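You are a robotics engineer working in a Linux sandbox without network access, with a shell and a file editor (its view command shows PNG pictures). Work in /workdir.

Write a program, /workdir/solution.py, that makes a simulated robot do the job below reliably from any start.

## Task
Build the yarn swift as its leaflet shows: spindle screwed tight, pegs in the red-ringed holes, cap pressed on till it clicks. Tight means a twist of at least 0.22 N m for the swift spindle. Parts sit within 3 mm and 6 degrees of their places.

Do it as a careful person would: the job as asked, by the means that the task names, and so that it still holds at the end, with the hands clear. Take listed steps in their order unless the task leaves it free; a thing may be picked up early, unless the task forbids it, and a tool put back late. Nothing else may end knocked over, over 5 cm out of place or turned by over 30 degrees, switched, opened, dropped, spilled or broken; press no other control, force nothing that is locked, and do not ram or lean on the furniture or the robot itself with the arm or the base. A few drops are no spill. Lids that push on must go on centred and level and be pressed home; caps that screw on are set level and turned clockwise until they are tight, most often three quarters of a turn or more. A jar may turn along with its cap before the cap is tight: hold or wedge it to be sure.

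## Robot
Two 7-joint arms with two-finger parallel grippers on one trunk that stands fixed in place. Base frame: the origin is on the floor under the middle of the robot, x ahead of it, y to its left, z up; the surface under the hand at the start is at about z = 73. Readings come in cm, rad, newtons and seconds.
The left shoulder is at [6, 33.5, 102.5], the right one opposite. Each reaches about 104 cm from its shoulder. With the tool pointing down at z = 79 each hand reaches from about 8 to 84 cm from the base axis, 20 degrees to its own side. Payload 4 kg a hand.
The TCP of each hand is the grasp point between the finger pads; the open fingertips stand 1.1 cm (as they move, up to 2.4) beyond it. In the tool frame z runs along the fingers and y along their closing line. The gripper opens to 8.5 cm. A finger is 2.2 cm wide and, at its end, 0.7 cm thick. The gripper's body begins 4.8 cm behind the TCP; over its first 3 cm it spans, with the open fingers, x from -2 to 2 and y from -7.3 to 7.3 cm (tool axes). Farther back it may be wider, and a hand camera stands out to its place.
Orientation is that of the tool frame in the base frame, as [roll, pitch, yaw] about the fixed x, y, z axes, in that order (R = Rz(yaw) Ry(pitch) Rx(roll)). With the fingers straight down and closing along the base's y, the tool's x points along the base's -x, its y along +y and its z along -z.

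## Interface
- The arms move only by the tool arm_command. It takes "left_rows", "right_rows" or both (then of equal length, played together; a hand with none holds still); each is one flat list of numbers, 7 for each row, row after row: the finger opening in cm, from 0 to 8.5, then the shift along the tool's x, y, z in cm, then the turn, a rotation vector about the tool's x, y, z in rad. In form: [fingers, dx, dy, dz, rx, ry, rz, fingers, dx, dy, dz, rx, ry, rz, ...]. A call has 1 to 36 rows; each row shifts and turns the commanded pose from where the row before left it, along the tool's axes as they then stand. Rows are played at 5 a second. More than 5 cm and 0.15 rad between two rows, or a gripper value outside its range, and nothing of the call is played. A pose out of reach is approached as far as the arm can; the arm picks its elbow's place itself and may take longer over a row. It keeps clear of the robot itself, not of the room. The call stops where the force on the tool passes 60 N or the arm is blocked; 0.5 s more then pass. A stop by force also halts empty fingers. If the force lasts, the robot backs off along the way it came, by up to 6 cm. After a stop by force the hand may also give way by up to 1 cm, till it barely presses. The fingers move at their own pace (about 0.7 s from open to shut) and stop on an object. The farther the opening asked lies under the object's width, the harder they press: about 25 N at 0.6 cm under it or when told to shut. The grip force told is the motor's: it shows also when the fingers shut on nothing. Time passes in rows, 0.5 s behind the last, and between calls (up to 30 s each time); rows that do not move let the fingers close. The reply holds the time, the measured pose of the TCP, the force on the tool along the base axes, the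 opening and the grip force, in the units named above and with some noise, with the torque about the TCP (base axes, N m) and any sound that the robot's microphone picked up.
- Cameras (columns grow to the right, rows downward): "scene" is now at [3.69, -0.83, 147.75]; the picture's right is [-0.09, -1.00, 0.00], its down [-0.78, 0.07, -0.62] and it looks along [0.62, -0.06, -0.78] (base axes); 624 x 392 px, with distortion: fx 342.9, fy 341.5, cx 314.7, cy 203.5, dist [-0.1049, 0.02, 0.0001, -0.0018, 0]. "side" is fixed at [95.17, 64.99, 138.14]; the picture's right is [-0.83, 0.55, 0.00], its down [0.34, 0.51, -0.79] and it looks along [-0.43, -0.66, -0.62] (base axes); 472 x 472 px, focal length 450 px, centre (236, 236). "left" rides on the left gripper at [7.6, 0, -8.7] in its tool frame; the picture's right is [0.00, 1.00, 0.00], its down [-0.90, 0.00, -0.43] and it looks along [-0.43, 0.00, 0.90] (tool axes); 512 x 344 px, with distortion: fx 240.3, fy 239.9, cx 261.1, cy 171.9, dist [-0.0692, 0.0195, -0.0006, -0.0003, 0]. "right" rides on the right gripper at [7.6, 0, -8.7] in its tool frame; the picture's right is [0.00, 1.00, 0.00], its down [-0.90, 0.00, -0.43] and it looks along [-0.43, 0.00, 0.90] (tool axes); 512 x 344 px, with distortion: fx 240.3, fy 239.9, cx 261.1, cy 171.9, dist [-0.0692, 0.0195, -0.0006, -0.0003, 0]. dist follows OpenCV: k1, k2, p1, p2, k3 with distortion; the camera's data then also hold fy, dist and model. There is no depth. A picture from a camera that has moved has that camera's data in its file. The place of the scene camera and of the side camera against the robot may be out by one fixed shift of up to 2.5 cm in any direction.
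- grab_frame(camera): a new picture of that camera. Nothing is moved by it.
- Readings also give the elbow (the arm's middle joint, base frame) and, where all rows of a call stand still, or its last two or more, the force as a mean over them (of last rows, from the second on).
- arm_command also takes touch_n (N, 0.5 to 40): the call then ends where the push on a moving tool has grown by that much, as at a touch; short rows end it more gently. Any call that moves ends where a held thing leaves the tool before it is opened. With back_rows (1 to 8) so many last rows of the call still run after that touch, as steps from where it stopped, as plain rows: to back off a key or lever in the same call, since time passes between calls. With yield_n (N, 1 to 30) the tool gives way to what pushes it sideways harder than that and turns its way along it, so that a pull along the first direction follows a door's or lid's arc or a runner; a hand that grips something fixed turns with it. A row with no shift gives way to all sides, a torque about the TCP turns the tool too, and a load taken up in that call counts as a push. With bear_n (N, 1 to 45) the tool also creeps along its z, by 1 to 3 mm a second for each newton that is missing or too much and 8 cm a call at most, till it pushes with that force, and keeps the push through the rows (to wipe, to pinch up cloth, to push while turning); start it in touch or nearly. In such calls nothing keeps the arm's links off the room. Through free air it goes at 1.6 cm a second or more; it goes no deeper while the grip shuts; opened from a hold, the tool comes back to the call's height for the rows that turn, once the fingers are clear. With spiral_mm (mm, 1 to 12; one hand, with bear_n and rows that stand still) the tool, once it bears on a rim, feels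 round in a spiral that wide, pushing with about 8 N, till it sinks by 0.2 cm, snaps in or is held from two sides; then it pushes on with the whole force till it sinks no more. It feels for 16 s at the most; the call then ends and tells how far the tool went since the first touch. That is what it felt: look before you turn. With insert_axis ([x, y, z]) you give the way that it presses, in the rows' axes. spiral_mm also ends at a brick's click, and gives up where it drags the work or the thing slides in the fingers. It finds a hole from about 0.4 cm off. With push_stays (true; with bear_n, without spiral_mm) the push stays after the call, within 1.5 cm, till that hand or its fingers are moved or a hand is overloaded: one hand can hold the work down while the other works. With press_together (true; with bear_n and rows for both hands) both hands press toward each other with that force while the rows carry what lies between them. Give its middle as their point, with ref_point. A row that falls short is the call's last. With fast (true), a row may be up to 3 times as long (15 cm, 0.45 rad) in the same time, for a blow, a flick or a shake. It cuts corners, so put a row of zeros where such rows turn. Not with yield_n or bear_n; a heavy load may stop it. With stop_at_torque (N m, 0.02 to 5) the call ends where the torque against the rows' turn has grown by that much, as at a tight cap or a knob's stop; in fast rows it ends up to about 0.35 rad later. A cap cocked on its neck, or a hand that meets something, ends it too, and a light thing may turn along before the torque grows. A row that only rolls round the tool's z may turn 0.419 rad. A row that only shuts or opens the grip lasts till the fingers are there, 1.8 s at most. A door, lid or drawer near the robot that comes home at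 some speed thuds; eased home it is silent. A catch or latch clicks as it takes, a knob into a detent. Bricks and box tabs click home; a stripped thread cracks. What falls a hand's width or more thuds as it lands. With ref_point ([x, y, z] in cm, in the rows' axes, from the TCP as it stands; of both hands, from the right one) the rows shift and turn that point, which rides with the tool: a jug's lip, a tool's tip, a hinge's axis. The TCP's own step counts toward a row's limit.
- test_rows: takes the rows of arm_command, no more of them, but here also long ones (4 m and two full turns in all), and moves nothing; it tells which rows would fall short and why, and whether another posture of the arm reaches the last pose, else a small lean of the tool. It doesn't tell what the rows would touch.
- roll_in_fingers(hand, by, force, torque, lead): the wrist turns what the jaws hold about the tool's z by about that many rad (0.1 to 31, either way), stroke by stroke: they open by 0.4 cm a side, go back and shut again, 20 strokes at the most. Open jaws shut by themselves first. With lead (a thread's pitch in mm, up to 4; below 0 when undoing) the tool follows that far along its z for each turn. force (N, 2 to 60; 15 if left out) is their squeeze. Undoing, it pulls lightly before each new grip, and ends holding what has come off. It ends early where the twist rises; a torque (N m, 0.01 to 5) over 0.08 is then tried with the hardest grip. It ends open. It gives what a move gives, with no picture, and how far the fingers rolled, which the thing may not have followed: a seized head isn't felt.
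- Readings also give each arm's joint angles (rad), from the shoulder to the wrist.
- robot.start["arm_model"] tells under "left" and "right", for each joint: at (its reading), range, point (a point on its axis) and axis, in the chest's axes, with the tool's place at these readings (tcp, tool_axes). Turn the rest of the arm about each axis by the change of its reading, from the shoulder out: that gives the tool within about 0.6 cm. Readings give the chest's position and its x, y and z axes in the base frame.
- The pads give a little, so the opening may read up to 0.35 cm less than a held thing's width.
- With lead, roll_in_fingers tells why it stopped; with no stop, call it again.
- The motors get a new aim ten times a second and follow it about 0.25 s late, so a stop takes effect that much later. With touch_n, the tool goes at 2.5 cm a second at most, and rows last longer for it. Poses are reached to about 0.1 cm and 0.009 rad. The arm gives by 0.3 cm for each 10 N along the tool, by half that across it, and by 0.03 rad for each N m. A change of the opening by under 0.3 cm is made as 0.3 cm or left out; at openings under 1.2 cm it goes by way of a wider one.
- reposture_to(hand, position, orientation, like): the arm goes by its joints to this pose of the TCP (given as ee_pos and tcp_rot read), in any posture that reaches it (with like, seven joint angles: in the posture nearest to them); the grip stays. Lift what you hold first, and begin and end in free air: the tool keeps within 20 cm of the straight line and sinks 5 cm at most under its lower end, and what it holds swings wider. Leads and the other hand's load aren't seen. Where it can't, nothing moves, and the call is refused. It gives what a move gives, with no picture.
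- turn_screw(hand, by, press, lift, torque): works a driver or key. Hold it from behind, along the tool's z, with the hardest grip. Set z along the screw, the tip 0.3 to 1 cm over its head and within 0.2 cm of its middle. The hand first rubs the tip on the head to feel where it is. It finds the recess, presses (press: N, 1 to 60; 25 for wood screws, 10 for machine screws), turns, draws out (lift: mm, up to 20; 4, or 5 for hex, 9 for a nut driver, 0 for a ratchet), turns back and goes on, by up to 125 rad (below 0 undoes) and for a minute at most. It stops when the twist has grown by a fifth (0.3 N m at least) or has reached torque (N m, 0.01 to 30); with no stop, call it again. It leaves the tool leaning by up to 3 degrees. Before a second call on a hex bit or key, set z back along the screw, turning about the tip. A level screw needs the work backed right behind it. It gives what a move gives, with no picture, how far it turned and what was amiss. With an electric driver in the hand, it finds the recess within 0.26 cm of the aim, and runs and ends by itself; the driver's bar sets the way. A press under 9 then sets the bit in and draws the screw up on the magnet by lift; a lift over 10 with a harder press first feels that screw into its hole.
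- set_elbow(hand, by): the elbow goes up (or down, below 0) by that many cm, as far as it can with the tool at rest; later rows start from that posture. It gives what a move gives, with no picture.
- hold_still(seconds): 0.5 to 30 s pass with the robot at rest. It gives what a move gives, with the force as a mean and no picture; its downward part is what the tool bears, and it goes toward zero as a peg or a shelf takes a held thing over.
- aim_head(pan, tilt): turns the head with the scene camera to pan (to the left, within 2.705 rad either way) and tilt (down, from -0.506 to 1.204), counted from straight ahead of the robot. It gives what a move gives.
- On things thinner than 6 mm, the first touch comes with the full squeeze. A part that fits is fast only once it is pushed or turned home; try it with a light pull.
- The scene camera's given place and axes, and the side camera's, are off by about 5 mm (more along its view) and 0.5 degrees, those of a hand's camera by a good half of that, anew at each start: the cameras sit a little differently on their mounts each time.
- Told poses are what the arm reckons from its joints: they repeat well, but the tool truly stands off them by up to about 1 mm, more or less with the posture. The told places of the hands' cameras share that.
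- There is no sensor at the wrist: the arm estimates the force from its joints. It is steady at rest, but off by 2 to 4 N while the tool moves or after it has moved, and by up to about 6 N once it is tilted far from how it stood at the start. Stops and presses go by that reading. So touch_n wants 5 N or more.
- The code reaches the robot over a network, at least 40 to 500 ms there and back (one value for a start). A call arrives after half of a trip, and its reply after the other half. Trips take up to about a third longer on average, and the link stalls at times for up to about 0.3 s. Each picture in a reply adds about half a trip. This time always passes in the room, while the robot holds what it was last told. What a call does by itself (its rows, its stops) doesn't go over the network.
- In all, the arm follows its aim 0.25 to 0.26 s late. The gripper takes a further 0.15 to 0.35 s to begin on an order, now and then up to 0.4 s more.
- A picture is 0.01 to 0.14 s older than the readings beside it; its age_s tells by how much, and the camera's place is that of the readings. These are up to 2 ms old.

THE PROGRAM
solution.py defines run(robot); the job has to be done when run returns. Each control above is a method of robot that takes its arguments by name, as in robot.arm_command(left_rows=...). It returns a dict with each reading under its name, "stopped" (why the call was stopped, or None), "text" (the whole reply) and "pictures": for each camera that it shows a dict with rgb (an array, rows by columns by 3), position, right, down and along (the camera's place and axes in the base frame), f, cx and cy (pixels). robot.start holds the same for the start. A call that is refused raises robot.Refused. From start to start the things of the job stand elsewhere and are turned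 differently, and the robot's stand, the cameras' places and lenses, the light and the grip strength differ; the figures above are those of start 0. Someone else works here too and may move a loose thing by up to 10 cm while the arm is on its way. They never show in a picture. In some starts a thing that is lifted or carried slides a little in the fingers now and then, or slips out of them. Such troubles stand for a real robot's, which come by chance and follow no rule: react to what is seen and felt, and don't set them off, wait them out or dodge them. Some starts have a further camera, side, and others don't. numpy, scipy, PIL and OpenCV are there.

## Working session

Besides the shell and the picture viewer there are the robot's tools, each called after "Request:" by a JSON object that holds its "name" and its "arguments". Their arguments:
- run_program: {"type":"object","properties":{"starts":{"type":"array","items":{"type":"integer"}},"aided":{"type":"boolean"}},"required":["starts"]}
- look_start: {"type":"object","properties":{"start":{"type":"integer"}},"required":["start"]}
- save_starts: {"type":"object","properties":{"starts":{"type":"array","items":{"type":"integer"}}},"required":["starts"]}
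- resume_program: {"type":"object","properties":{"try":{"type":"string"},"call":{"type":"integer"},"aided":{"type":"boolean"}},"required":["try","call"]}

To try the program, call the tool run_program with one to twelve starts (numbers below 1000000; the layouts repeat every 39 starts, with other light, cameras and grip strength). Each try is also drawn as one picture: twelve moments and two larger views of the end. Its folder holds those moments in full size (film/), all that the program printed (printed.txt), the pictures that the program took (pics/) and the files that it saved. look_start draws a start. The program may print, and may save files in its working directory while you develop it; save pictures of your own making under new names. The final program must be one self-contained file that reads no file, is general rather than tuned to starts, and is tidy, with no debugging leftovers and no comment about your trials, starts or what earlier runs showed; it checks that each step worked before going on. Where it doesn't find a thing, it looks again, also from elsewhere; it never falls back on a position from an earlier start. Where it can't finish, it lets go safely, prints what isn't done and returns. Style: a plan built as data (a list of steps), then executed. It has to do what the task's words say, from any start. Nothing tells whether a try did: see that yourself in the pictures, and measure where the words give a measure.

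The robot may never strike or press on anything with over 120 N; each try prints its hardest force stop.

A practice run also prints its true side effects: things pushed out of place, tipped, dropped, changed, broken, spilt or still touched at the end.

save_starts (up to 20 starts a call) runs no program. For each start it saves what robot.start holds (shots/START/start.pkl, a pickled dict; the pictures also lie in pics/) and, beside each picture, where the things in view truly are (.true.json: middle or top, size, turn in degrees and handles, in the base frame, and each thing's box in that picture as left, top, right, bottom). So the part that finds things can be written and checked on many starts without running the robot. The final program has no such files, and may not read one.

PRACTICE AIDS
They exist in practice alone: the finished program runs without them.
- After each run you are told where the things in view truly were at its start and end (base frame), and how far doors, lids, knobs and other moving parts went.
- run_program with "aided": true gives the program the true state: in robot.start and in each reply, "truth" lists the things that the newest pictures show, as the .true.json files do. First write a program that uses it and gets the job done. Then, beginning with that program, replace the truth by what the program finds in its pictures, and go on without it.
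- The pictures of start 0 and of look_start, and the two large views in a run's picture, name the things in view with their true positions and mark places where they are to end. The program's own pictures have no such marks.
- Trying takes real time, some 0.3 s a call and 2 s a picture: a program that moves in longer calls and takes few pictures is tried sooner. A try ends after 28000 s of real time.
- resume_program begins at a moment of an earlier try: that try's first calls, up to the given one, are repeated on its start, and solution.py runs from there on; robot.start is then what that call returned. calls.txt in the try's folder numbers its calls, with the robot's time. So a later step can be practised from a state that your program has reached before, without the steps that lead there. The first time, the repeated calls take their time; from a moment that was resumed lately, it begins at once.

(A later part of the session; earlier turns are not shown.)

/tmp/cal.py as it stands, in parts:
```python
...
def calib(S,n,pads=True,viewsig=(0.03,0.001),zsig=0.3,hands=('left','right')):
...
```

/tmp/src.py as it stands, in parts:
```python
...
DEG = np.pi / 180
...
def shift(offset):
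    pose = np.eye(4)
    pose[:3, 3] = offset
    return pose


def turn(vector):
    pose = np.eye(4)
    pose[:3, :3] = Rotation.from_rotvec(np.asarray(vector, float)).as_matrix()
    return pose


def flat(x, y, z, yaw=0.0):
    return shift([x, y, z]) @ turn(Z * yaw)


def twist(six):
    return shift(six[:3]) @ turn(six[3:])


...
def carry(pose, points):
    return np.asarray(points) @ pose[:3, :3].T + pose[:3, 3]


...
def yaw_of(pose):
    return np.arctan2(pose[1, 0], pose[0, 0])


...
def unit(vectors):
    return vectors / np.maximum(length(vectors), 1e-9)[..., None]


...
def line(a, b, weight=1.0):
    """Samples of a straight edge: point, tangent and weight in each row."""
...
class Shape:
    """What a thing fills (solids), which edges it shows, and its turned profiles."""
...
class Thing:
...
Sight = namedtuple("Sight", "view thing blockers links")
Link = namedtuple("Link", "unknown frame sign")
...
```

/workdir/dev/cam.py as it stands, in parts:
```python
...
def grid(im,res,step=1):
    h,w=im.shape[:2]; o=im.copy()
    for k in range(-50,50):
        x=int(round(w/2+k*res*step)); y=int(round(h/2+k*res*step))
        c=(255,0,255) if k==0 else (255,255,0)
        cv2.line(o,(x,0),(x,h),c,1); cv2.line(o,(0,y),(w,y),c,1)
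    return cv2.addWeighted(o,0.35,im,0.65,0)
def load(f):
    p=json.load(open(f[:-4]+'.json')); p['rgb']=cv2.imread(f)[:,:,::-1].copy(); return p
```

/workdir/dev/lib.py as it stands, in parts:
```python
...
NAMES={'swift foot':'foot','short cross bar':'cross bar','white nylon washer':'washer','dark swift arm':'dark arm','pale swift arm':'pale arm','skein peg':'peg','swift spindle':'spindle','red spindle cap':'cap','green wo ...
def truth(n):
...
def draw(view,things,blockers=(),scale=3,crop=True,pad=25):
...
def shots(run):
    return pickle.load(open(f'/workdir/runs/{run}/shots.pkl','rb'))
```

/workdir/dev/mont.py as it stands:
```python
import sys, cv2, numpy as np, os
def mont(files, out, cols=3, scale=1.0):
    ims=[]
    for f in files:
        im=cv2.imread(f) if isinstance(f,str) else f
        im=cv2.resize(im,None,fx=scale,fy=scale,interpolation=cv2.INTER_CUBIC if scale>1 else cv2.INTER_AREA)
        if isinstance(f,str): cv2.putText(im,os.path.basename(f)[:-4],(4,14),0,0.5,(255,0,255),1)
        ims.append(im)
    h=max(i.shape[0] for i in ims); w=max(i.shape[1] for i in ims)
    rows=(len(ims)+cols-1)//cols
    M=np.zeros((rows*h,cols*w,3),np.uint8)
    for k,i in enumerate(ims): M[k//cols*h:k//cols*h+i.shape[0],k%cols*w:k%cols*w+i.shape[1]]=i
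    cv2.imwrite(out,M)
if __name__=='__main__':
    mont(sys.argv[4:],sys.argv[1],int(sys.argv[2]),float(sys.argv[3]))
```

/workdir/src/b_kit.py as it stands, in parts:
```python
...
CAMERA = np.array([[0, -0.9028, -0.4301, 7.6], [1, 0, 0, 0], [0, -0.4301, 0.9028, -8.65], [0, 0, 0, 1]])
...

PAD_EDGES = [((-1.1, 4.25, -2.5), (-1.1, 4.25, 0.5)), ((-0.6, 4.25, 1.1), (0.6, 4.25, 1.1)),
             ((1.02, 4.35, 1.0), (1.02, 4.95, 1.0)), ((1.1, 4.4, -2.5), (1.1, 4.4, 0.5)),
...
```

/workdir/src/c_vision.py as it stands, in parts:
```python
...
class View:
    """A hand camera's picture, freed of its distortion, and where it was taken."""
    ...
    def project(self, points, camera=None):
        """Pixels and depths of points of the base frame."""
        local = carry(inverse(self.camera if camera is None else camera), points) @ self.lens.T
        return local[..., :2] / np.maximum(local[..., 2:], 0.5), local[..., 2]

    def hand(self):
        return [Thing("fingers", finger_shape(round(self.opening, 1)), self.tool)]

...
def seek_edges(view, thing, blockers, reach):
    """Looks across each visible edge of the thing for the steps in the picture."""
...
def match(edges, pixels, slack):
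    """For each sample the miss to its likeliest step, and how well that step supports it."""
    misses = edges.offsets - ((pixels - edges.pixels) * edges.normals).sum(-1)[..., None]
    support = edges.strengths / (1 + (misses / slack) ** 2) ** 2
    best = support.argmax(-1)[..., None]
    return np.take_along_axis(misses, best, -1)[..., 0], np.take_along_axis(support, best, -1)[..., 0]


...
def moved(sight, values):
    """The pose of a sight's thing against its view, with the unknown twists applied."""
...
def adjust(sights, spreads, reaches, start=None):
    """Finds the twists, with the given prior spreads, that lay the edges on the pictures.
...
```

View /workdir/start0/pics/000_scene.png

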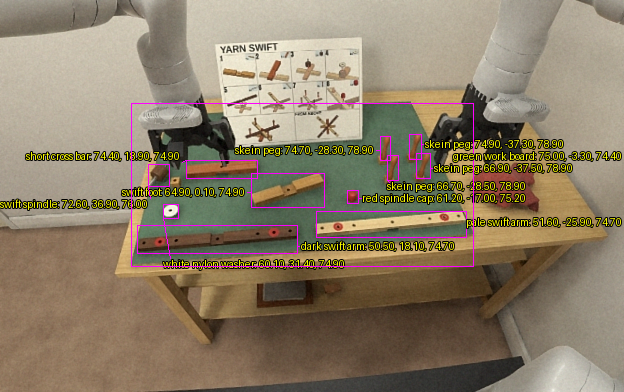

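```bash
cd /workdir; cat > /tmp/v.py <<'E'
exec(open('/workdir/dev/lib.py').read())
S=shots('003_start0')
print(len(S), S[0].keys())
mont([s['rgb'][:,:,::-1].copy() for s in S],'/tmp/a.png',3,1.0)
E
python3 /tmp/v.py; cat shots/0/pics/000_scene.true.json | head -c 2500
```

```text
13 dict_keys(['position', 'right', 'down', 'along', 'f', 'cx', 'cy', 'fy', 'dist', 'model', 'age_s', 'rgb'])
{"time_s": 0.0, "things": [{"name": "swift foot", "centre": [64.9, 0.1, 74.9], "size": [20.0, 3.4, 2.0], "yaw": -71.0, "tilt": 0, "foot_top_z": [73.9, 75.9], "box": [251, 173, 324, 207]}, {"name": "short cross bar", "centre": [74.4, 18.9, 74.9], "size": [20.0, 3.4, 2.0], "yaw": 92.0, "tilt": 0, "foot_top_z": [73.9, 75.9], "box": [186, 160, 257, 178]}, {"name": "white nylon washer", "centre": [60.1, 31.4, 74.9], "size": [4.0, 3.8, 0.4], "yaw": -89.0, "tilt": 0, "foot_top_z": [74.7, 75.1], "box": [163, 204, 178, 218]}, {"name": "dark swift arm", "centre": [50.5, 18.1, 74.7], "size": [39.0, 3.0, 1.6], "yaw": -89.0, "tilt": 0, "foot_top_z": [73.9, 75.5], "box": [137, 225, 297, 253]}, {"name": "pale swift arm", "centre": [51.6, -25.9, 74.7], "size": [39.0, 3.0, 1.6], "yaw": -89.0, "tilt": 0, "foot_top_z": [73.9, 75.5], "box": [316, 211, 466, 237]}, {"name": "skein peg", "centre": [66.7, -28.5, 78.9], "size": [1.8, 1.8, 9.6], "yaw": -89.0, "tilt": 0, "foot_top_z": [74.1, 83.7], "box": [387, 155, 398, 180]}, {"name": "skein peg", "centre": [66.9, -37.5, 78.9], "size": [1.8, 1.8, 9.6], "yaw": -89.0, "tilt": 0, "foot_top_z": [74.1, 83.7], "box": [416, 153, 430, 178]}, {"name": "skein peg", "centre": [74.7, -28.3, 78.9], "size": [1.8, 1.8, 9.6], "yaw": -89.0, "tilt": 0, "foot_top_z": [74.1, 83.7], "box": [380, 136, 390, 160]}, {"name": "skein peg", "centre": [74.9, -37.3, 78.9], "size": [1.8, 1.8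, 9.6], "yaw": -89.0, "tilt": 0, "foot_top_z": [74.1, 83.7], "box": [409, 134, 421, 159]}, {"name": "swift spindle", "centre": [72.6, 36.9, 76.0], "size": [4.2, 4.2, 8.6], "yaw": 174.0, "tilt": 90, "foot_top_z": [73.9, 78.1], "box": [148, 164, 169, 186]}, {"name": "red spindle cap", "centre": [61.2, -17.0, 75.2], "size": [2.6, 2.6, 2.6], "yaw": -147.0, "tilt": 0, "foot_top_z": [73.9, 76.5], "box": [347, 190, 358, 203]}, {"name": "green work board", "centre": [75.0, -3.3, 74.4], "size": [86.0, 58.0, 2.9], "yaw": -89.0, "tilt": 0, "foot_top_z": [73.0, 75.9], "box": [131, 103, 473, 266]}]}
```

View /tmp/a.png

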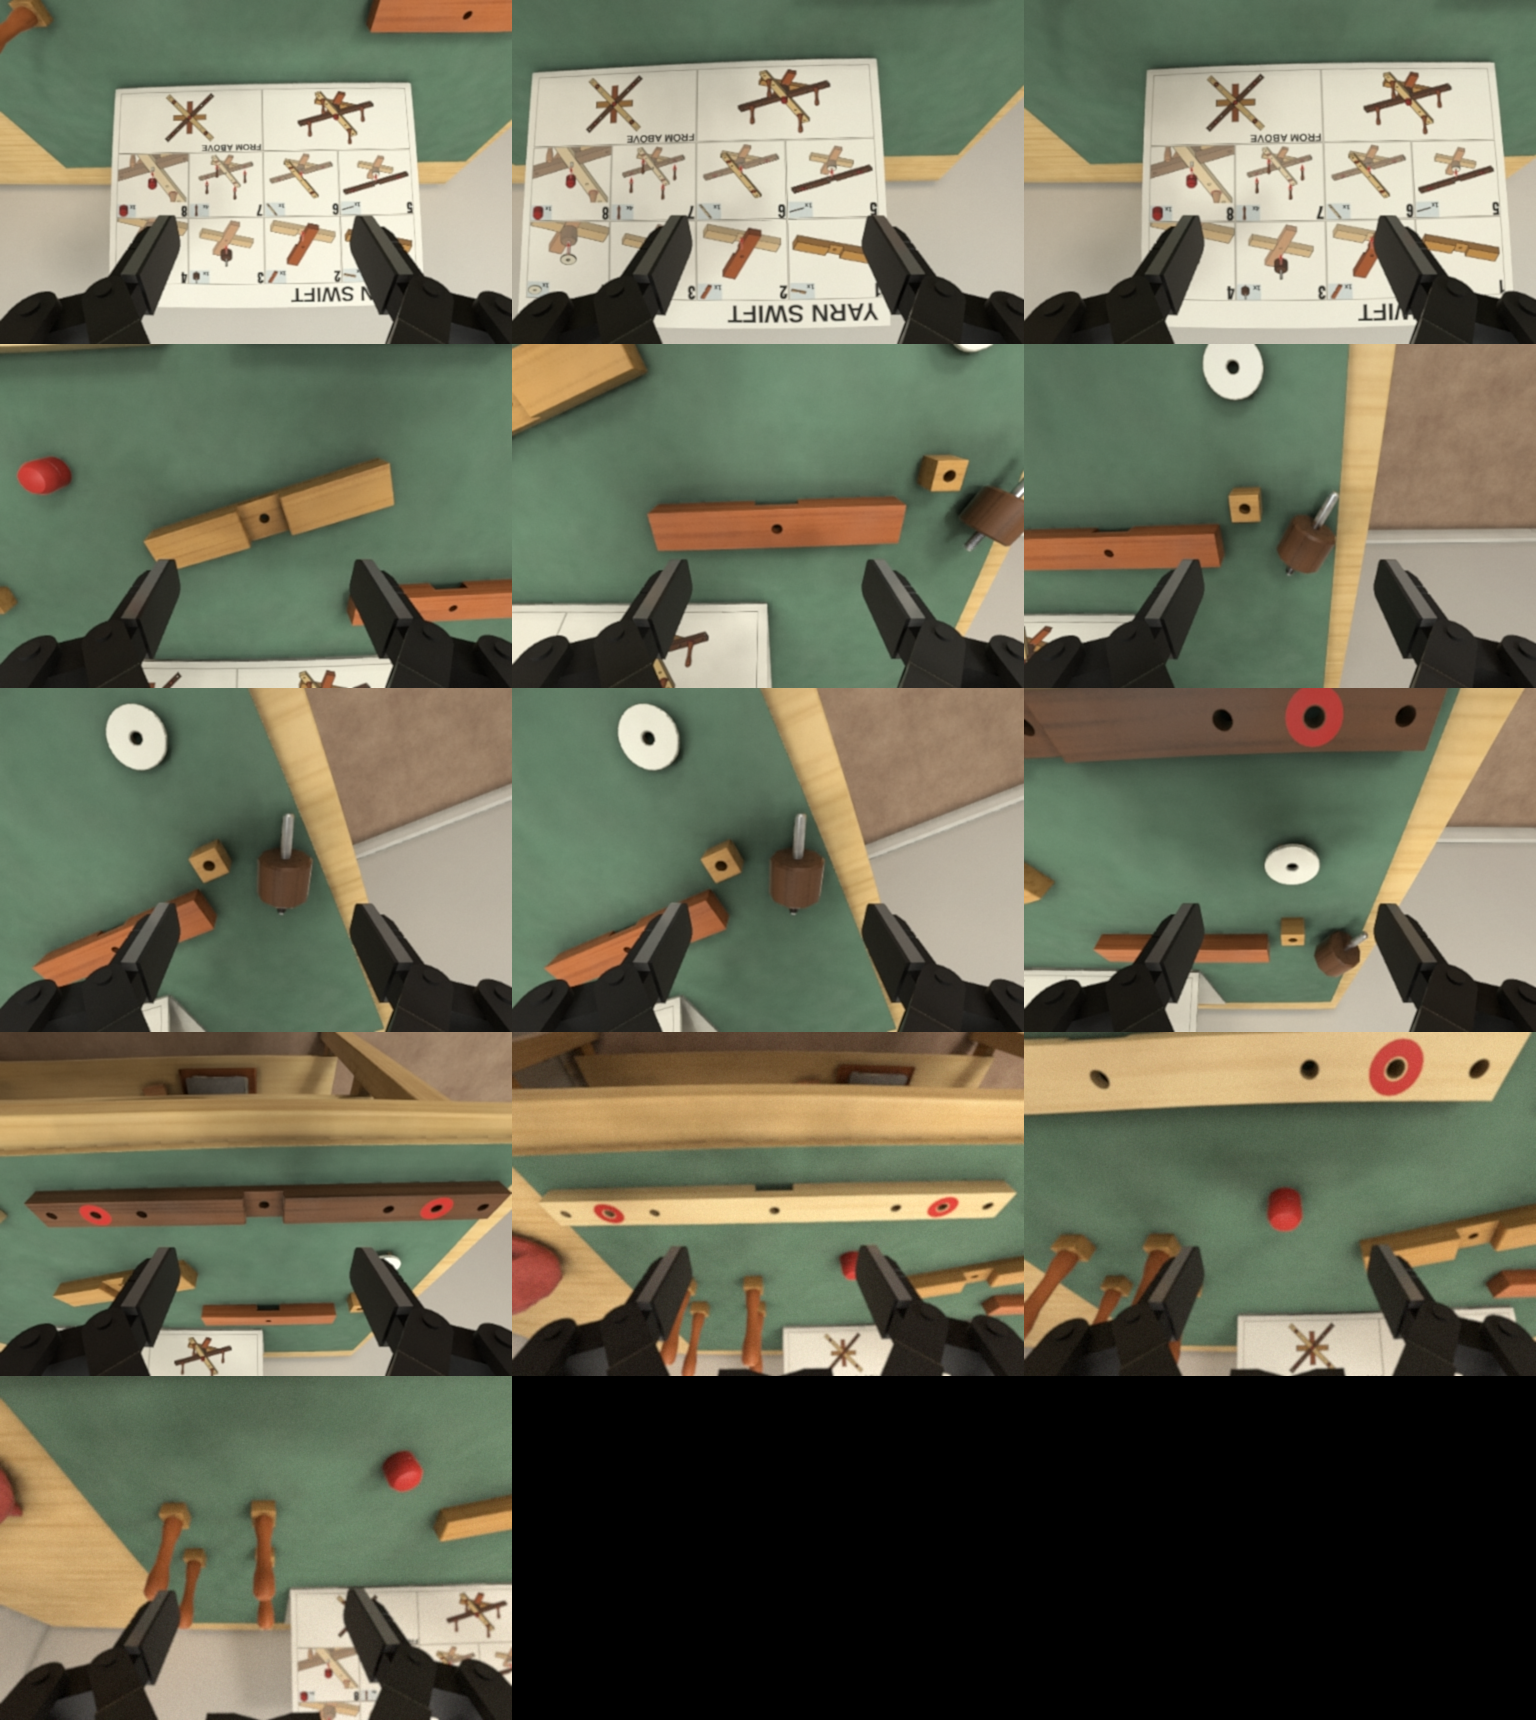

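```bash
cd /workdir; cat > /tmp/v.py <<'E'
exec(open('/workdir/dev/lib.py').read())
s=pickle.load(open('shots/0/start.pkl','rb'))
print([k for k in s]); print(s['arm_model']['left']); print(s['arm_model'].keys())
for n in range(39):
    T={t.kind:t for t in truth(n)}
    B=T['board'].pose; 
    if abs(yaw_of(B))>2: B=B@turn(Z*np.pi)
    o=f"{n:2d} B {B[0,3]:.0f},{B[1,3]:.0f},{yaw_of(B)/DEG:.0f}"
    for k in ('foot','cross bar','spindle','dark arm','pale arm','cap'):
        if k in T:
            P=T[k].pose; o+=f" | {k[:2]} {P[0,3]:.0f},{P[1,3]:.0f},{yaw_of(P)/DEG:.0f}"
    print(o)
E
python3 /tmp/v.py
```

```text
['stopped', 'text', 'time', 'left_ee_pos', 'left_tcp_rot', 'left_wrist_force', 'left_moment', 'left_width', 'left_grasp_force', 'left_joint angles', 'left_elbow', 'right_ee_pos', 'right_tcp_rot', 'right_wrist_force', 'right_moment', 'right_width', 'right_grasp_force', 'right_joint angles', 'right_elbow', 'chest position', 'chest axes', 'head pan, tilt', 'pictures', 'arm_model']
{'at': [0.04974, 0.51243, -0.48799, 1.39242, 0.2412, 1.29364, 2.5871], 'range': [[-3.05433, 3.05433], [-2.19911, 2.19911], [-3.05433, 3.05433], [0.03491, 2.53073], [-3.05433, 3.05433], [-2.04204, 2.04204], [-3.05433, 3.05433]], 'point': [[6.0, 33.0, -12.84], [6.03, 33.54, 0.0], [16.36, 33.66, 18.34], [26.37, 32.6, 36.82], [43.19, 21.57, 31.3], [51.87, 16.23, 28.43], [51.89, 16.19, 11.68]], 'axis': [[0.0, 0.0, -1.0], [0.0497, 0.9988, 0.0], [0.4897, -0.0244, 0.8716], [0.452, 0.8619, -0.2299], [0.8206, -0.5029, -0.2716], [0.5225, 0.8526, 0.0], [0.0017, -0.001, -1.0]], 'slides': [False, False, False, False, False, False, False], 'tcp': [51.92, 16.18, -2.52], 'tool_axes': [[-1.0, -0.0047, -0.0017], [-0.0047, 1.0, -0.001], [0.0017, -0.001, -1.0]]}
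dict_keys(['left', 'right'])
 0 B 75,-3,1 | fo 65,0,-71 | cr 74,19,92 | sp 73,37,0 | da 50,18,-89 | pa 52,-26,-89 | ca 61,-17,-147
 1 B 65,-3,2 | fo 58,9,73 | cr 57,22,2 | sp 57,33,0 | da 41,19,-88 | pa 42,-25,-88 | ca 70,-12,-104
 2 B 71,8,-1 | fo 67,4,76 | cr 67,29,128 | sp 70,51,0 | da 47,30,-91 | pa 47,-14,-91 | ca 71,-30,-63
 3 B 74,-3,0 | fo 64,8,-94 | cr 78,20,76 | sp 62,38,0 | da 50,19,-90 | pa 54,-31,-76 | ca 68,-45,20
 4 B 52,0,-3 | fo 41,7,-120 | cr 43,26,26 | sp 57,32,0 | da 29,23,-93 | pa 27,-21,-93 | ca 55,-40,-100
 5 B 72,3,0 | fo 66,8,-14 | cr 55,24,-82 | sp 70,34,0 | da 48,25,-90 | pa 50,-21,-95 | ca 76,-28,53Traceback (most recent call last):
  File "/tmp/v.py", line 6, in <module>
    B=T['board'].pose;
      ~^^^^^^^^^
KeyError: 'board'
```

```bash
cd /workdir; cat > /tmp/v.py <<'E'
exec(open('/workdir/dev/lib.py').read())
for n in range(39):
    T={}
    for f in sorted(glob.glob(f'/workdir/shots/{n}/pics/*.true.json')):
        for t in json.load(open(f))['things']:
            if t['name'] in NAMES: T[NAMES[t['name']]]=t
    o=f"{n:2d}"
    for k in ('board','foot','cross bar','spindle','dark arm','pale arm','cap','washer'):
        if k in T:
            t=T[k]; o+=f" | {k[:2]} {t['centre'][0]:.0f},{t['centre'][1]:.0f},{t['yaw']:.0f}"+(f",t{t['tilt']}" if t['tilt'] else '')
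    print(o)
E
python3 /tmp/v.py
```

```text
 0 | bo 75,-3,-89 | fo 65,0,-71 | cr 74,19,92 | sp 73,37,174,t90 | da 50,18,-89 | pa 52,-26,-89 | ca 61,-17,-147 | wa 60,31,-89
 1 | bo 65,-3,-88 | fo 58,9,73 | cr 57,22,2 | sp 57,33,146,t86 | da 41,19,-88 | pa 42,-25,-88 | ca 70,-12,-104 | wa 50,32,-88
 2 | bo 71,8,-91 | fo 67,4,76 | cr 67,29,128 | sp 70,51,15,t90 | da 47,30,-91 | pa 47,-14,-91 | ca 71,-30,-63 | wa 57,43,-91
 3 | bo 74,-3,-90 | fo 64,8,-94 | cr 78,20,76 | sp 62,38,-27,t90 | da 50,19,-90 | pa 54,-31,-76 | ca 68,-45,20 | wa 60,32,-90
 4 | bo 52,0,-93 | fo 41,7,-120 | cr 43,26,26 | sp 57,32,-51,t90 | da 29,23,-93 | pa 27,-21,-93 | ca 55,-40,-100 | wa 39,36,-93
 5 | bo 72,3,-90 | fo 66,8,-14 | cr 55,24,-82 | sp 70,34,-59,t87 | da 48,25,-90 | pa 50,-21,-95 | ca 76,-28,53 | wa 58,38,-90
 6 | fo 60,-10,116 | cr 65,17,0 | sp 60,34,3,t90 | da 48,14,-90 | pa 48,-30,-90 | ca 61,-23,68 | wa 58,27,-90
 7 | bo 63,2,-90 | fo 53,-2,32 | cr 58,30,167 | sp 62,40,126,t90 | da 39,24,-90 | pa 38,-23,-84 | ca 64,-39,70 | wa 49,37,-90
 8 | bo 65,3,-90 | fo 51,-2,-78 | cr 62,25,-75 | sp 70,32,-10,t90 | da 41,25,-90 | pa 41,-19,-90 | ca 58,-16,-80 | wa 51,38,-90
 9 | fo 64,-15,5 | cr 71,12,32 | sp 73,29,22,t90 | da 50,10,-91 | pa 49,-34,-91 | ca 72,-33,113 | wa 60,23,-91
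10 | fo 65,-7,-165 | cr 61,13,-18 | sp 68,30,55,t86 | da 45,14,-91 | pa 43,-35,-90 | ca 55,-17,-2 | wa 55,27,-91
11 | fo 75,-17,-65 | cr 72,15,17 | sp 76,30,80,t90 | da 54,10,-90 | pa 55,-34,-90 | ca 76,-42,-125 | wa 64,23,-90
12 | bo 70,-3,-90 | fo 56,8,-87 | cr 72,25,112 | sp 53,38,-44,t90 | da 45,19,-90 | pa 49,-23,82 | ca 75,-20,51 | wa 55,32,-90
13 | fo 72,-16,145 | cr 78,9,56 | sp 69,30,-91,t90 | da 54,10,-89 | pa 54,-34,-89 | ca 59,-38,-14 | wa 63,23,-89
14 | bo 56,-3,-91 | fo 39,-7,88 | cr 45,24,-174 | sp 34,37,121,t90 | da 28,22,-91 | pa 32,-25,-91 | ca 53,-20,-117 | wa 42,32,-91
15 | bo 71,-13,-92 | fo 64,-16,99 | cr 68,11,-122 | sp 72,29,79,t90 | da 48,10,-92 | pa 46,-34,-92 | ca 69,-53,-48 | wa 58,23,-92
16 | bo 53,-3,-90 | fo 39,-7,71 | cr 53,19,135 | sp 48,38,81,t90 | da 29,19,-90 | pa 29,-25,-90 | ca 38,-25,-107 | wa 39,32,-90
17 | fo 67,-8,48 | cr 76,16,-87 | sp 68,29,-10,t90 | da 49,8,-88 | pa 51,-36,-88 | ca 60,-54,29 | wa 59,22,-88
18 | bo 74,3,-90 | fo 70,-2,85 | cr 66,28,0 | sp 73,37,91,t90 | da 50,25,-90 | pa 59,-4,92 | ca 58,-36,-35 | wa 60,38,-90
19 | fo 70,-10,148 | cr 69,13,-12 | sp 78,27,-143,t90 | da 47,16,-90 | pa 50,-29,-90 | ca 74,-49,116 | wa 60,28,-90
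20 | bo 68,3,-90 | fo 65,-2,178 | cr 64,23,49 | sp 66,43,-132,t90 | da 45,25,-90 | pa 44,-19,-90 | ca 60,-17,-10 | wa 55,38,-90
21 | fo 67,-3,145 | cr 70,35,177 | sp 68,19,2,t90 | da 54,15,-90 | pa 53,-35,83 | ca 60,-26,-65 | wa 64,28,-90
22 | bo 73,8,-91 | fo 70,4,64 | cr 70,34,-64 | sp 81,34,-142,t90 | da 49,30,-91 | pa 53,-15,101 | ca 78,-33,161 | wa 59,43,-91
23 | bo 76,-9,-91 | fo 71,-0,17 | cr 70,18,16 | sp 76,33,-120,t90 | da 52,13,-91 | pa 79,-30,91 | ca 72,-29,107 | wa 62,26,-91
24 | fo 65,-9,36 | cr 64,17,-165 | sp 61,30,-15,t90 | da 43,13,86 | pa 43,-29,-91 | ca 71,-50,148 | wa 54,27,-91
25 | bo 66,2,-92 | fo 68,7,62 | cr 58,28,-179 | sp 71,34,56,t90 | da 43,25,-92 | pa 42,-19,-92 | ca 60,-14,147 | wa 54,38,-92
26 | bo 70,-7,-91 | fo 57,-11,-47 | cr 69,13,-124 | sp 72,31,-75,t90 | da 47,15,-91 | pa 46,-29,-91 | ca 66,-23,-117 | wa 57,28,-91
27 | fo 74,14,-44 | cr 67,27,1 | sp 78,36,100,t90 | da 51,24,-89 | pa 50,-25,-86 | ca 62,-20,170 | wa 61,37,-89
28 | bo 60,1,-91 | fo 57,11,-4 | cr 56,25,-171 | sp 59,32,-15,t90 | da 36,23,-91 | pa 35,-21,-91 | ca 56,-16,-152 | wa 46,36,-91
29 | fo 77,-8,-84 | cr 72,10,2 | sp 79,24,84,t90 | da 52,10,-90 | pa 61,-26,91 | ca 74,-53,138 | wa 62,23,-90
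30 | fo 69,-6,-117 | cr 78,17,9 | sp 79,26,173,t90 | da 55,9,-91 | pa 57,-42,88 | ca 68,-61,-179,t180 | wa 65,22,-91
31 | fo 61,-12,65 | cr 74,13,122 | sp 76,29,-99,t90 | da 53,15,-90 | pa 49,-31,-91 | ca 72,-37,62 | wa 63,28,-90
32 | bo 74,3,-90 | fo 65,5,4 | cr 66,25,-44 | sp 72,44,2,t90 | da 50,25,-90 | pa 50,-19,-90 | ca 55,-15,129 | wa 60,38,-90
33 | bo 70,2,-91 | fo 74,9,96 | cr 65,31,-4 | sp 65,42,-115,t90 | da 46,24,-91 | pa 48,-18,84 | ca 58,-8,-29 | wa 57,37,-91
34 | bo 64,-8,-92 | fo 55,2,-64 | cr 68,24,-76 | sp 58,28,-173,t86 | da 40,15,-92 | pa 39,-29,-92 | ca 65,-24,151 | wa 51,28,-92
35 | bo 66,-2,-89 | fo 54,2,168 | cr 62,22,40 | sp 64,37,-176,t90 | da 42,20,-89 | pa 43,-28,-77 | ca 64,-18,78 | wa 51,33,-89
36 | fo 70,-13,102 | cr 67,17,-3 | sp 78,25,31,t90 | da 50,14,-93 | pa 48,-29,-93 | ca 76,-44,126 | wa 61,27,-93
37 | bo 72,0,-96 | fo 67,6,-16 | cr 69,26,0 | sp 70,32,-101,t86 | da 50,25,-96 | pa 47,-23,83 | ca 65,-10,-142 | wa 61,37,-96
38 | bo 68,-7,-90 | fo 71,-8,-105 | cr 54,14,77 | sp 72,14,86,t90 | da 44,15,-90 | pa 53,-23,-95 | ca 77,-38,-19 | wa 54,28,-90
```

```bash
cd /workdir; cat > /tmp/pads.py <<'E'
exec(open('/tmp/cal.py').read().split("if __name__")[0])
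# mounts from the bars alone, then where the pads' edges show
R={}
for n in (0,1,4,12,14,18,22,38):
    S=shots(f'005_start{n}')
    x,sc,sights,V=calib(S,n,False)
    R[n]=(x[:2],[ (v.image,v.lens,h) for v,h in V])
    out=[]
    for h in (0,1):
        row=[]
        for a,b in PAD_EDGES:
            for s in (1,-1):
                sh=Shape([box((-1, 1), (-1, 1), (-20, -18))],[line(np.multiply(a, (1, s, 1)), np.multiply(b, (1, s, 1)))])
                ms=[]
                for v,hh in V:
                    if hh!=h: continue
                    v.mount=CAMERA@twist(x[h])
                    e=seek_edges(v,Thing('p',sh,v.tool),[],3)
                    if e is None: continue
                    m,su=match(e,e.pixels,3.0)
                    sign=np.sign(e.normals[:,0].mean())*s if abs(e.normals[:,0].mean())>0.3 else np.sign(e.normals[:,1].mean())
                    ms+=list(sign*m[su>0.15])
                row.append(np.median(ms) if len(ms) else np.nan)
        print(n,h,np.round(row,1),np.round(x[h]*[1,1,1,57,57,57],2))
v=V[0][0]
cv2.imwrite('/tmp/a.png',draw(v,[Thing('pads',OPEN_PADS,v.tool)],scale=4))
E
python3 /tmp/pads.py
```

```text
0 0 [ 1.1 -0.7  2.9  0.7  nan  nan  0.8 -1.5  nan  nan -1.1 -3.1] [-0.13 -0.03  0.28  0.06  0.08  0.18]
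0 1 [ 0.  -0.1  1.6  1.7  nan  nan -0.9 -1.   nan  nan -2.3 -2.5] [-0.04 -0.03 -0.14 -0.    0.22  0.33]
1 0 [ 1.2 -1.3  0.1 -1.8  nan  nan  1.  -1.4  nan  nan -0.9  3. ] [-0.32  0.03 -0.28  0.15  0.18  0.1 ]
1 1 [ 1.5 -1.5 -0.1 -2.5  nan  nan  1.1 -1.9  nan  nan -0.6 -0.3] [-0.01 -0.04 -0.52 -0.07 -0.04 -0.34]
4 0 [ 0.5 -1.   3.1  2.   nan  nan -0.3 -1.9  nan  nan -2.1  3. ] [ 0.08  0.05  0.4  -0.19  0.23 -0.32]
4 1 [-0.8  2.6  0.2 -1.5  nan  nan -1.3  2.3  nan  nan -2.7  0.8] [ 0.06 -0.03 -0.14  0.02  0.04 -0.04]
12 0 [ 0.1 -0.5 -0.5 -0.8  nan  nan -0.3 -0.9  nan  nan -2.2 -2.8] [-0.1  -0.07 -0.5  -0.05 -0.16 -0.16]
12 1 [ 0.  -2.3 -0.  -2.   nan  nan -0.6 -2.9  nan  nan -2.8  2.2] [-0.12  0.42  0.22  0.11 -0.11  0.01]
14 0 [ 1.5 -0.8  2.   0.5  nan  nan  1.  -1.2  nan  nan -0.7 -2.8] [ 0.25  0.07  0.21 -0.11  0.09 -0.25]
14 1 [ 1.1 -1.2  1.7  0.   nan  nan  0.2 -1.8  nan  nan -1.2  1.3] [-0.06  0.03 -0.15 -0.14  0.22 -0.31]
18 0 [ 1.2 -1.4  1.5 -0.8  nan  nan  0.6 -2.3  nan  nan -1.2  2.8] [ 0.23 -0.05 -0.07 -0.07 -0.08 -0.07]
18 1 [-1.  -1.5  0.1 -0.1  nan  nan -1.7 -2.2  nan  nan  3.   2.5] [ 0.04  0.48  0.04 -0.26  0.1  -0.15]
22 0 [ 0.9 -0.7  1.8  0.2  nan  nan  0.7 -1.3  nan  nan -1.2 -3. ] [ 0.24  0.17  0.   -0.04  0.01  0.19]
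22 1 [-0.1  1.   0.1  0.8  nan  nan -0.3  0.7  nan  nan -2.1 -1. ] [ 0.3   0.08  0.02 -0.15 -0.18 -0.09]
38 0 [ 0.6 -1.6  1.2 -0.6  nan  nan -0.2 -2.4  nan  nan -2.1  2.2] [ 0.24  0.21  0.14 -0.23 -0.28 -0.08]
38 1 [ 0.8 -1.1  0.2 -1.3  nan  nan  0.5 -1.4  nan  nan -1.5 -3.2] [ 0.19  0.   -0.22 -0.12  0.12  0.09]
```

View /tmp/a.png

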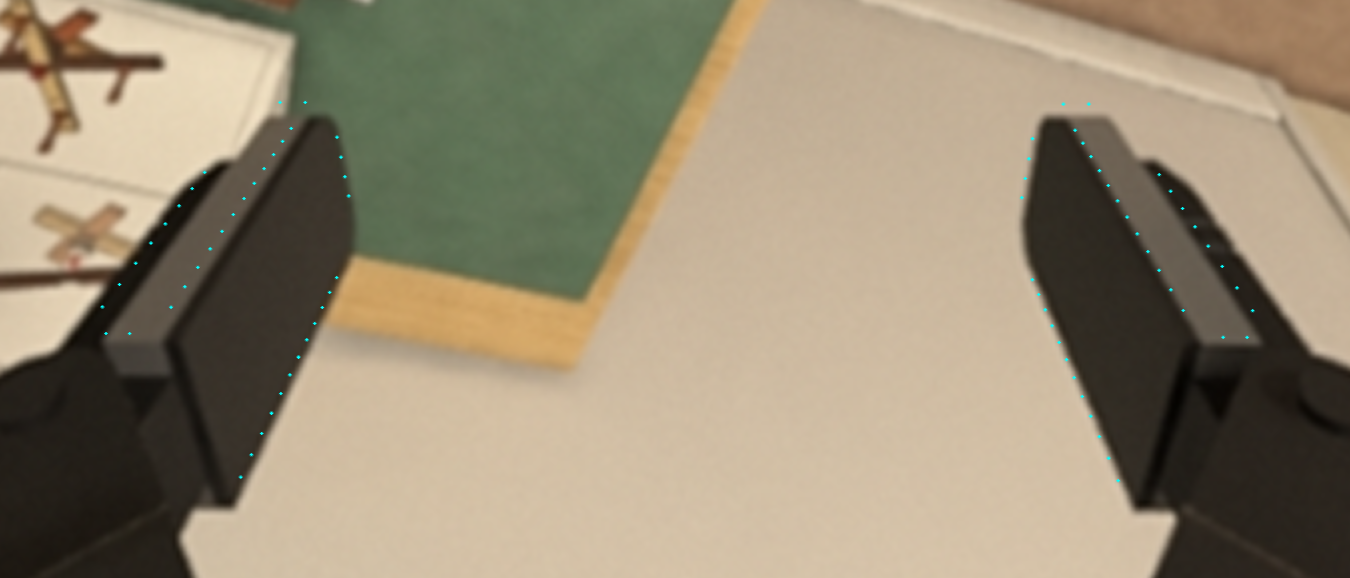

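```bash
cd /workdir; cat > /tmp/pads.py <<'E'
exec(open('/tmp/cal.py').read().split("if __name__")[0])
from scipy.optimize import minimize
D=[]
for n in (0,1,4,12,14,18,22,38):
    S=shots(f'005_start{n}')
    x,sc,sights,V=calib(S,n,False)
    for h in (0,1): D.append(([v for v,hh in V if hh==h],x[h].copy()))
E=[((-1.1, 4.25, -2.5), (-1.1, 4.25, 0.5)), ((-0.6, 4.25, 1.1), (0.6, 4.25, 1.1)),
   ((1.0, 4.3, 0.8), (1.0, 4.9, 0.8)), ((1.1, 4.42, -2.5), (1.1, 4.42, 0.4)),
   ((1.1, 4.4, -2.7), (1.1, 4.9, -2.7)), ((1.1, 4.87, -2.5), (1.1, 4.87, 0.4))]
free=[(1,),(2,),(2,),(1,),(2,),(1,)]
E=np.array(E)
def dense(a,b):
    t=np.linspace(0.2,0.8,6)[:,None]; return np.c_[a+t*(b-a),np.tile(unit(b-a),(6,1)),np.ones(6)]
for it in range(4):
    res=[[] for _ in E]
    for views,x in D:
        sh=Shape([box((-1, 1), (-1, 1), (-20, -18))],[dense(a*(1,s,1),b*(1,s,1)) for a,b in E for s in (1,-1)])
        for v in views: v.mount=CAMERA@twist(x)
        # small correction of the mount by the pads
        sights=[Sight(v,Thing('p',sh,v.tool),[],[Link(0,v.camera,-1)]) for v in views]
        y,sc=adjust(sights,[[.1,.1,.1,0,0,0]],(4,3,2))
        for k,(a,b) in enumerate(E):
            for s in (1,-1):
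                for v in views:
                    v.mount=CAMERA@twist(x)@twist(y[0])
                    th=Thing('p',Shape([box((-1, 1), (-1, 1), (-20, -18))],[dense(a*(1,s,1),b*(1,s,1))]),v.tool)
                    e=seek_edges(v,th,[],3)
                    if e is None: continue
                    m,su=match(e,e.pixels,2.0)
                    d=np.zeros(3); d[free[k][0]]=0.01*(s if free[k][0]==1 else 1)
                    p2,_=v.project(carry(v.tool,e.points+d)); g=((p2-e.pixels)*e.normals).sum(1)/0.01
                    if (su>0.15).any(): res[k].append(np.median((m/g)[su>0.15]))
        res.append(y[0,:3])
    Yv=np.array(res[6:]); print('mount shift',Yv.mean(0),Yv.std(0))
    for k in range(6):
        r=np.array(res[k]); print(k,len(r),np.median(r).round(3),(np.percentile(r,84)-np.percentile(r,16)).round(3)/2,end=' | ')
        E[k,:,free[k][0]]+=np.median(r)
    print()
    E+=0 if it==3 else -0*Yv.mean(0)
print(E.reshape(6,6))
E
python3 /tmp/pads.py
```

```text
mount shift [-0.03  -0.005  0.028] [0.038 0.055 0.126]
0 128 -0.009 0.005 | 1 128 -0.027 0.019 | 2 128 0.01 0.0335 | 3 128 -0.055 0.01 | 4 128 0.003 0.0095 | 5 128 0.009 0.004 | 
mount shift [-0.031 -0.005  0.026] [0.038 0.056 0.121]
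0 128 0.0 0.0065 | 1 128 0.001 0.0205 | 2 128 -0.001 0.035 | 3 128 0.001 0.0055 | 4 128 0.001 0.01 | 5 128 0.0 0.0035 | 
mount shift [-0.031 -0.006  0.026] [0.038 0.056 0.121]
0 128 0.0 0.0065 | 1 128 0.0 0.0205 | 2 128 0.001 0.035 | 3 128 0.0 0.0055 | 4 128 0.0 0.01 | 5 128 0.0 0.0035 | 
mount shift [-0.031 -0.006  0.026] [0.038 0.056 0.121]
0 128 0.0 0.007 | 1 128 -0.0 0.02 | 2 128 0.001 0.035 | 3 128 0.0 0.0055 | 4 128 0.001 0.01 | 5 128 0.0 0.0035 | 
[[-1.1    4.241 -2.5   -1.1    4.241  0.5  ]
 [-0.6    4.25   1.074  0.6    4.25   1.074]
 [ 1.     4.3    0.811  1.     4.9    0.811]
 [ 1.1    4.366 -2.5    1.1    4.366  0.4  ]
 [ 1.1    4.4   -2.695  1.1    4.9   -2.695]
 [ 1.1    4.879 -2.5    1.1    4.879  0.4  ]]
```

```bash
cd /workdir; python3 - <<'E'
import re
s=open('src/b_kit.py').read()
a=s.index('PAD_EDGES = ['); b=s.index('OPEN_PADS')
s=s[:a]+'''PAD_EDGES = [((-1.1, 4.24, -2.5), (-1.1, 4.24, 0.5)), ((-0.6, 4.25, 1.07), (0.6, 4.25, 1.07)),
             ((1.0, 4.3, 0.81), (1.0, 4.9, 0.81)), ((1.1, 4.37, -2.5), (1.1, 4.37, 0.4)),
             ((1.1, 4.4, -2.7), (1.1, 4.9, -2.7)), ((1.1, 4.88, -2.5), (1.1, 4.88, 0.4))]
'''+s[b:]
open('src/b_kit.py','w').write(s)
E
cat > /tmp/v.py <<'E'
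exec(open('/workdir/dev/lib.py').read())
S=shots('003_start0')
V=[View(s,8.5,CAMERA) for s in S]
T=truth(0)
sp=[t for t in T if t.kind=='spindle'][0]
sp.pose=flat(72.6,36.9,76.0,174*DEG)@turn(Y*np.pi/2)@shift(-Z*2.7)
ims=[]
for k in (4,5,6,8):
    v=V[k]; v.mount=CAMERA@twist(np.array([-0.13,-0.03,0.28,0.001,0.0014,0.003]))
    x,sc=adjust([Sight(v,sp,v.hand(),[Link(0,sp.pose,1)])],[[0.02,1,1,.1,.02,0]],(8,6,4,3,2))
    print(x,sc)
    ims.append(draw(v,[moved(Sight(v,sp,v.hand(),[Link(0,sp.pose,1)]),x)],scale=5,pad=10))
mont(ims,'/tmp/a.png',2)
E
python3 /tmp/v.py
```

```text
[[0.    0.127 0.374 0.054 0.006 0.   ]] [[ 0.207 19.49 ]]
[[ 0.     0.504  0.274  0.219 -0.006 -0.   ]] [[ 0.338 45.188]]
[[ 0.     0.442  0.218  0.174 -0.003 -0.   ]] [[ 0.241 30.973]]
[[-0.002  0.223  0.026  0.112 -0.004 -0.   ]] [[ 0.342 43.367]]
```

View /tmp/a.png

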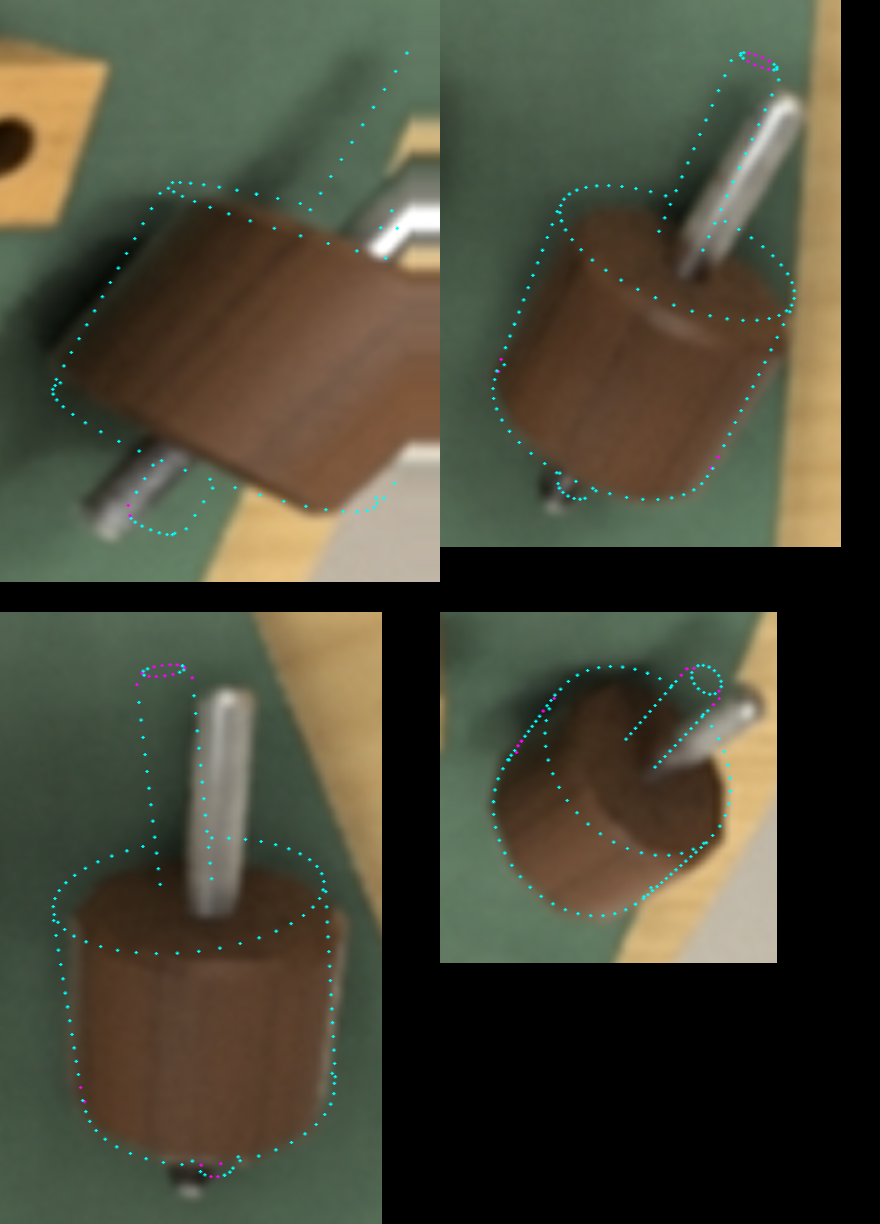

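```bash
cd /workdir; cat > /tmp/v.py <<'E'
exec(open('/workdir/dev/lib.py').read())
from cam import grid
S=shots('003_start0')
V=[View(s,8.5,CAMERA) for s in S]
def ortho(v,P,w,h,res):
    a=np.arange(-w/2,w/2,1/res); b=np.arange(-h/2,h/2,1/res)
    pts=np.stack(np.broadcast_arrays(a[None,:],b[:,None],0.0),-1)
    px,_=v.project(carry(P,pts)); px=px.astype(np.float32)
    return np.clip(cv2.remap(v.image,px[...,0],px[...,1],cv2.INTER_CUBIC),0,255).astype(np.uint8)[:,:,::-1].copy()
ims=[]
for k in (4,5,6,8):
    v=V[k]; v.mount=CAMERA@twist(np.array([-0.10,-0.03,0.15,0.001,0.0014,0.003]))
    ims.append(grid(ortho(v,flat(72.6,37.1,76.0,154*DEG),12,7,50),50))
mont(ims,'/tmp/a.png',2)
E
python3 /tmp/v.py
```

```text
(no output)
```

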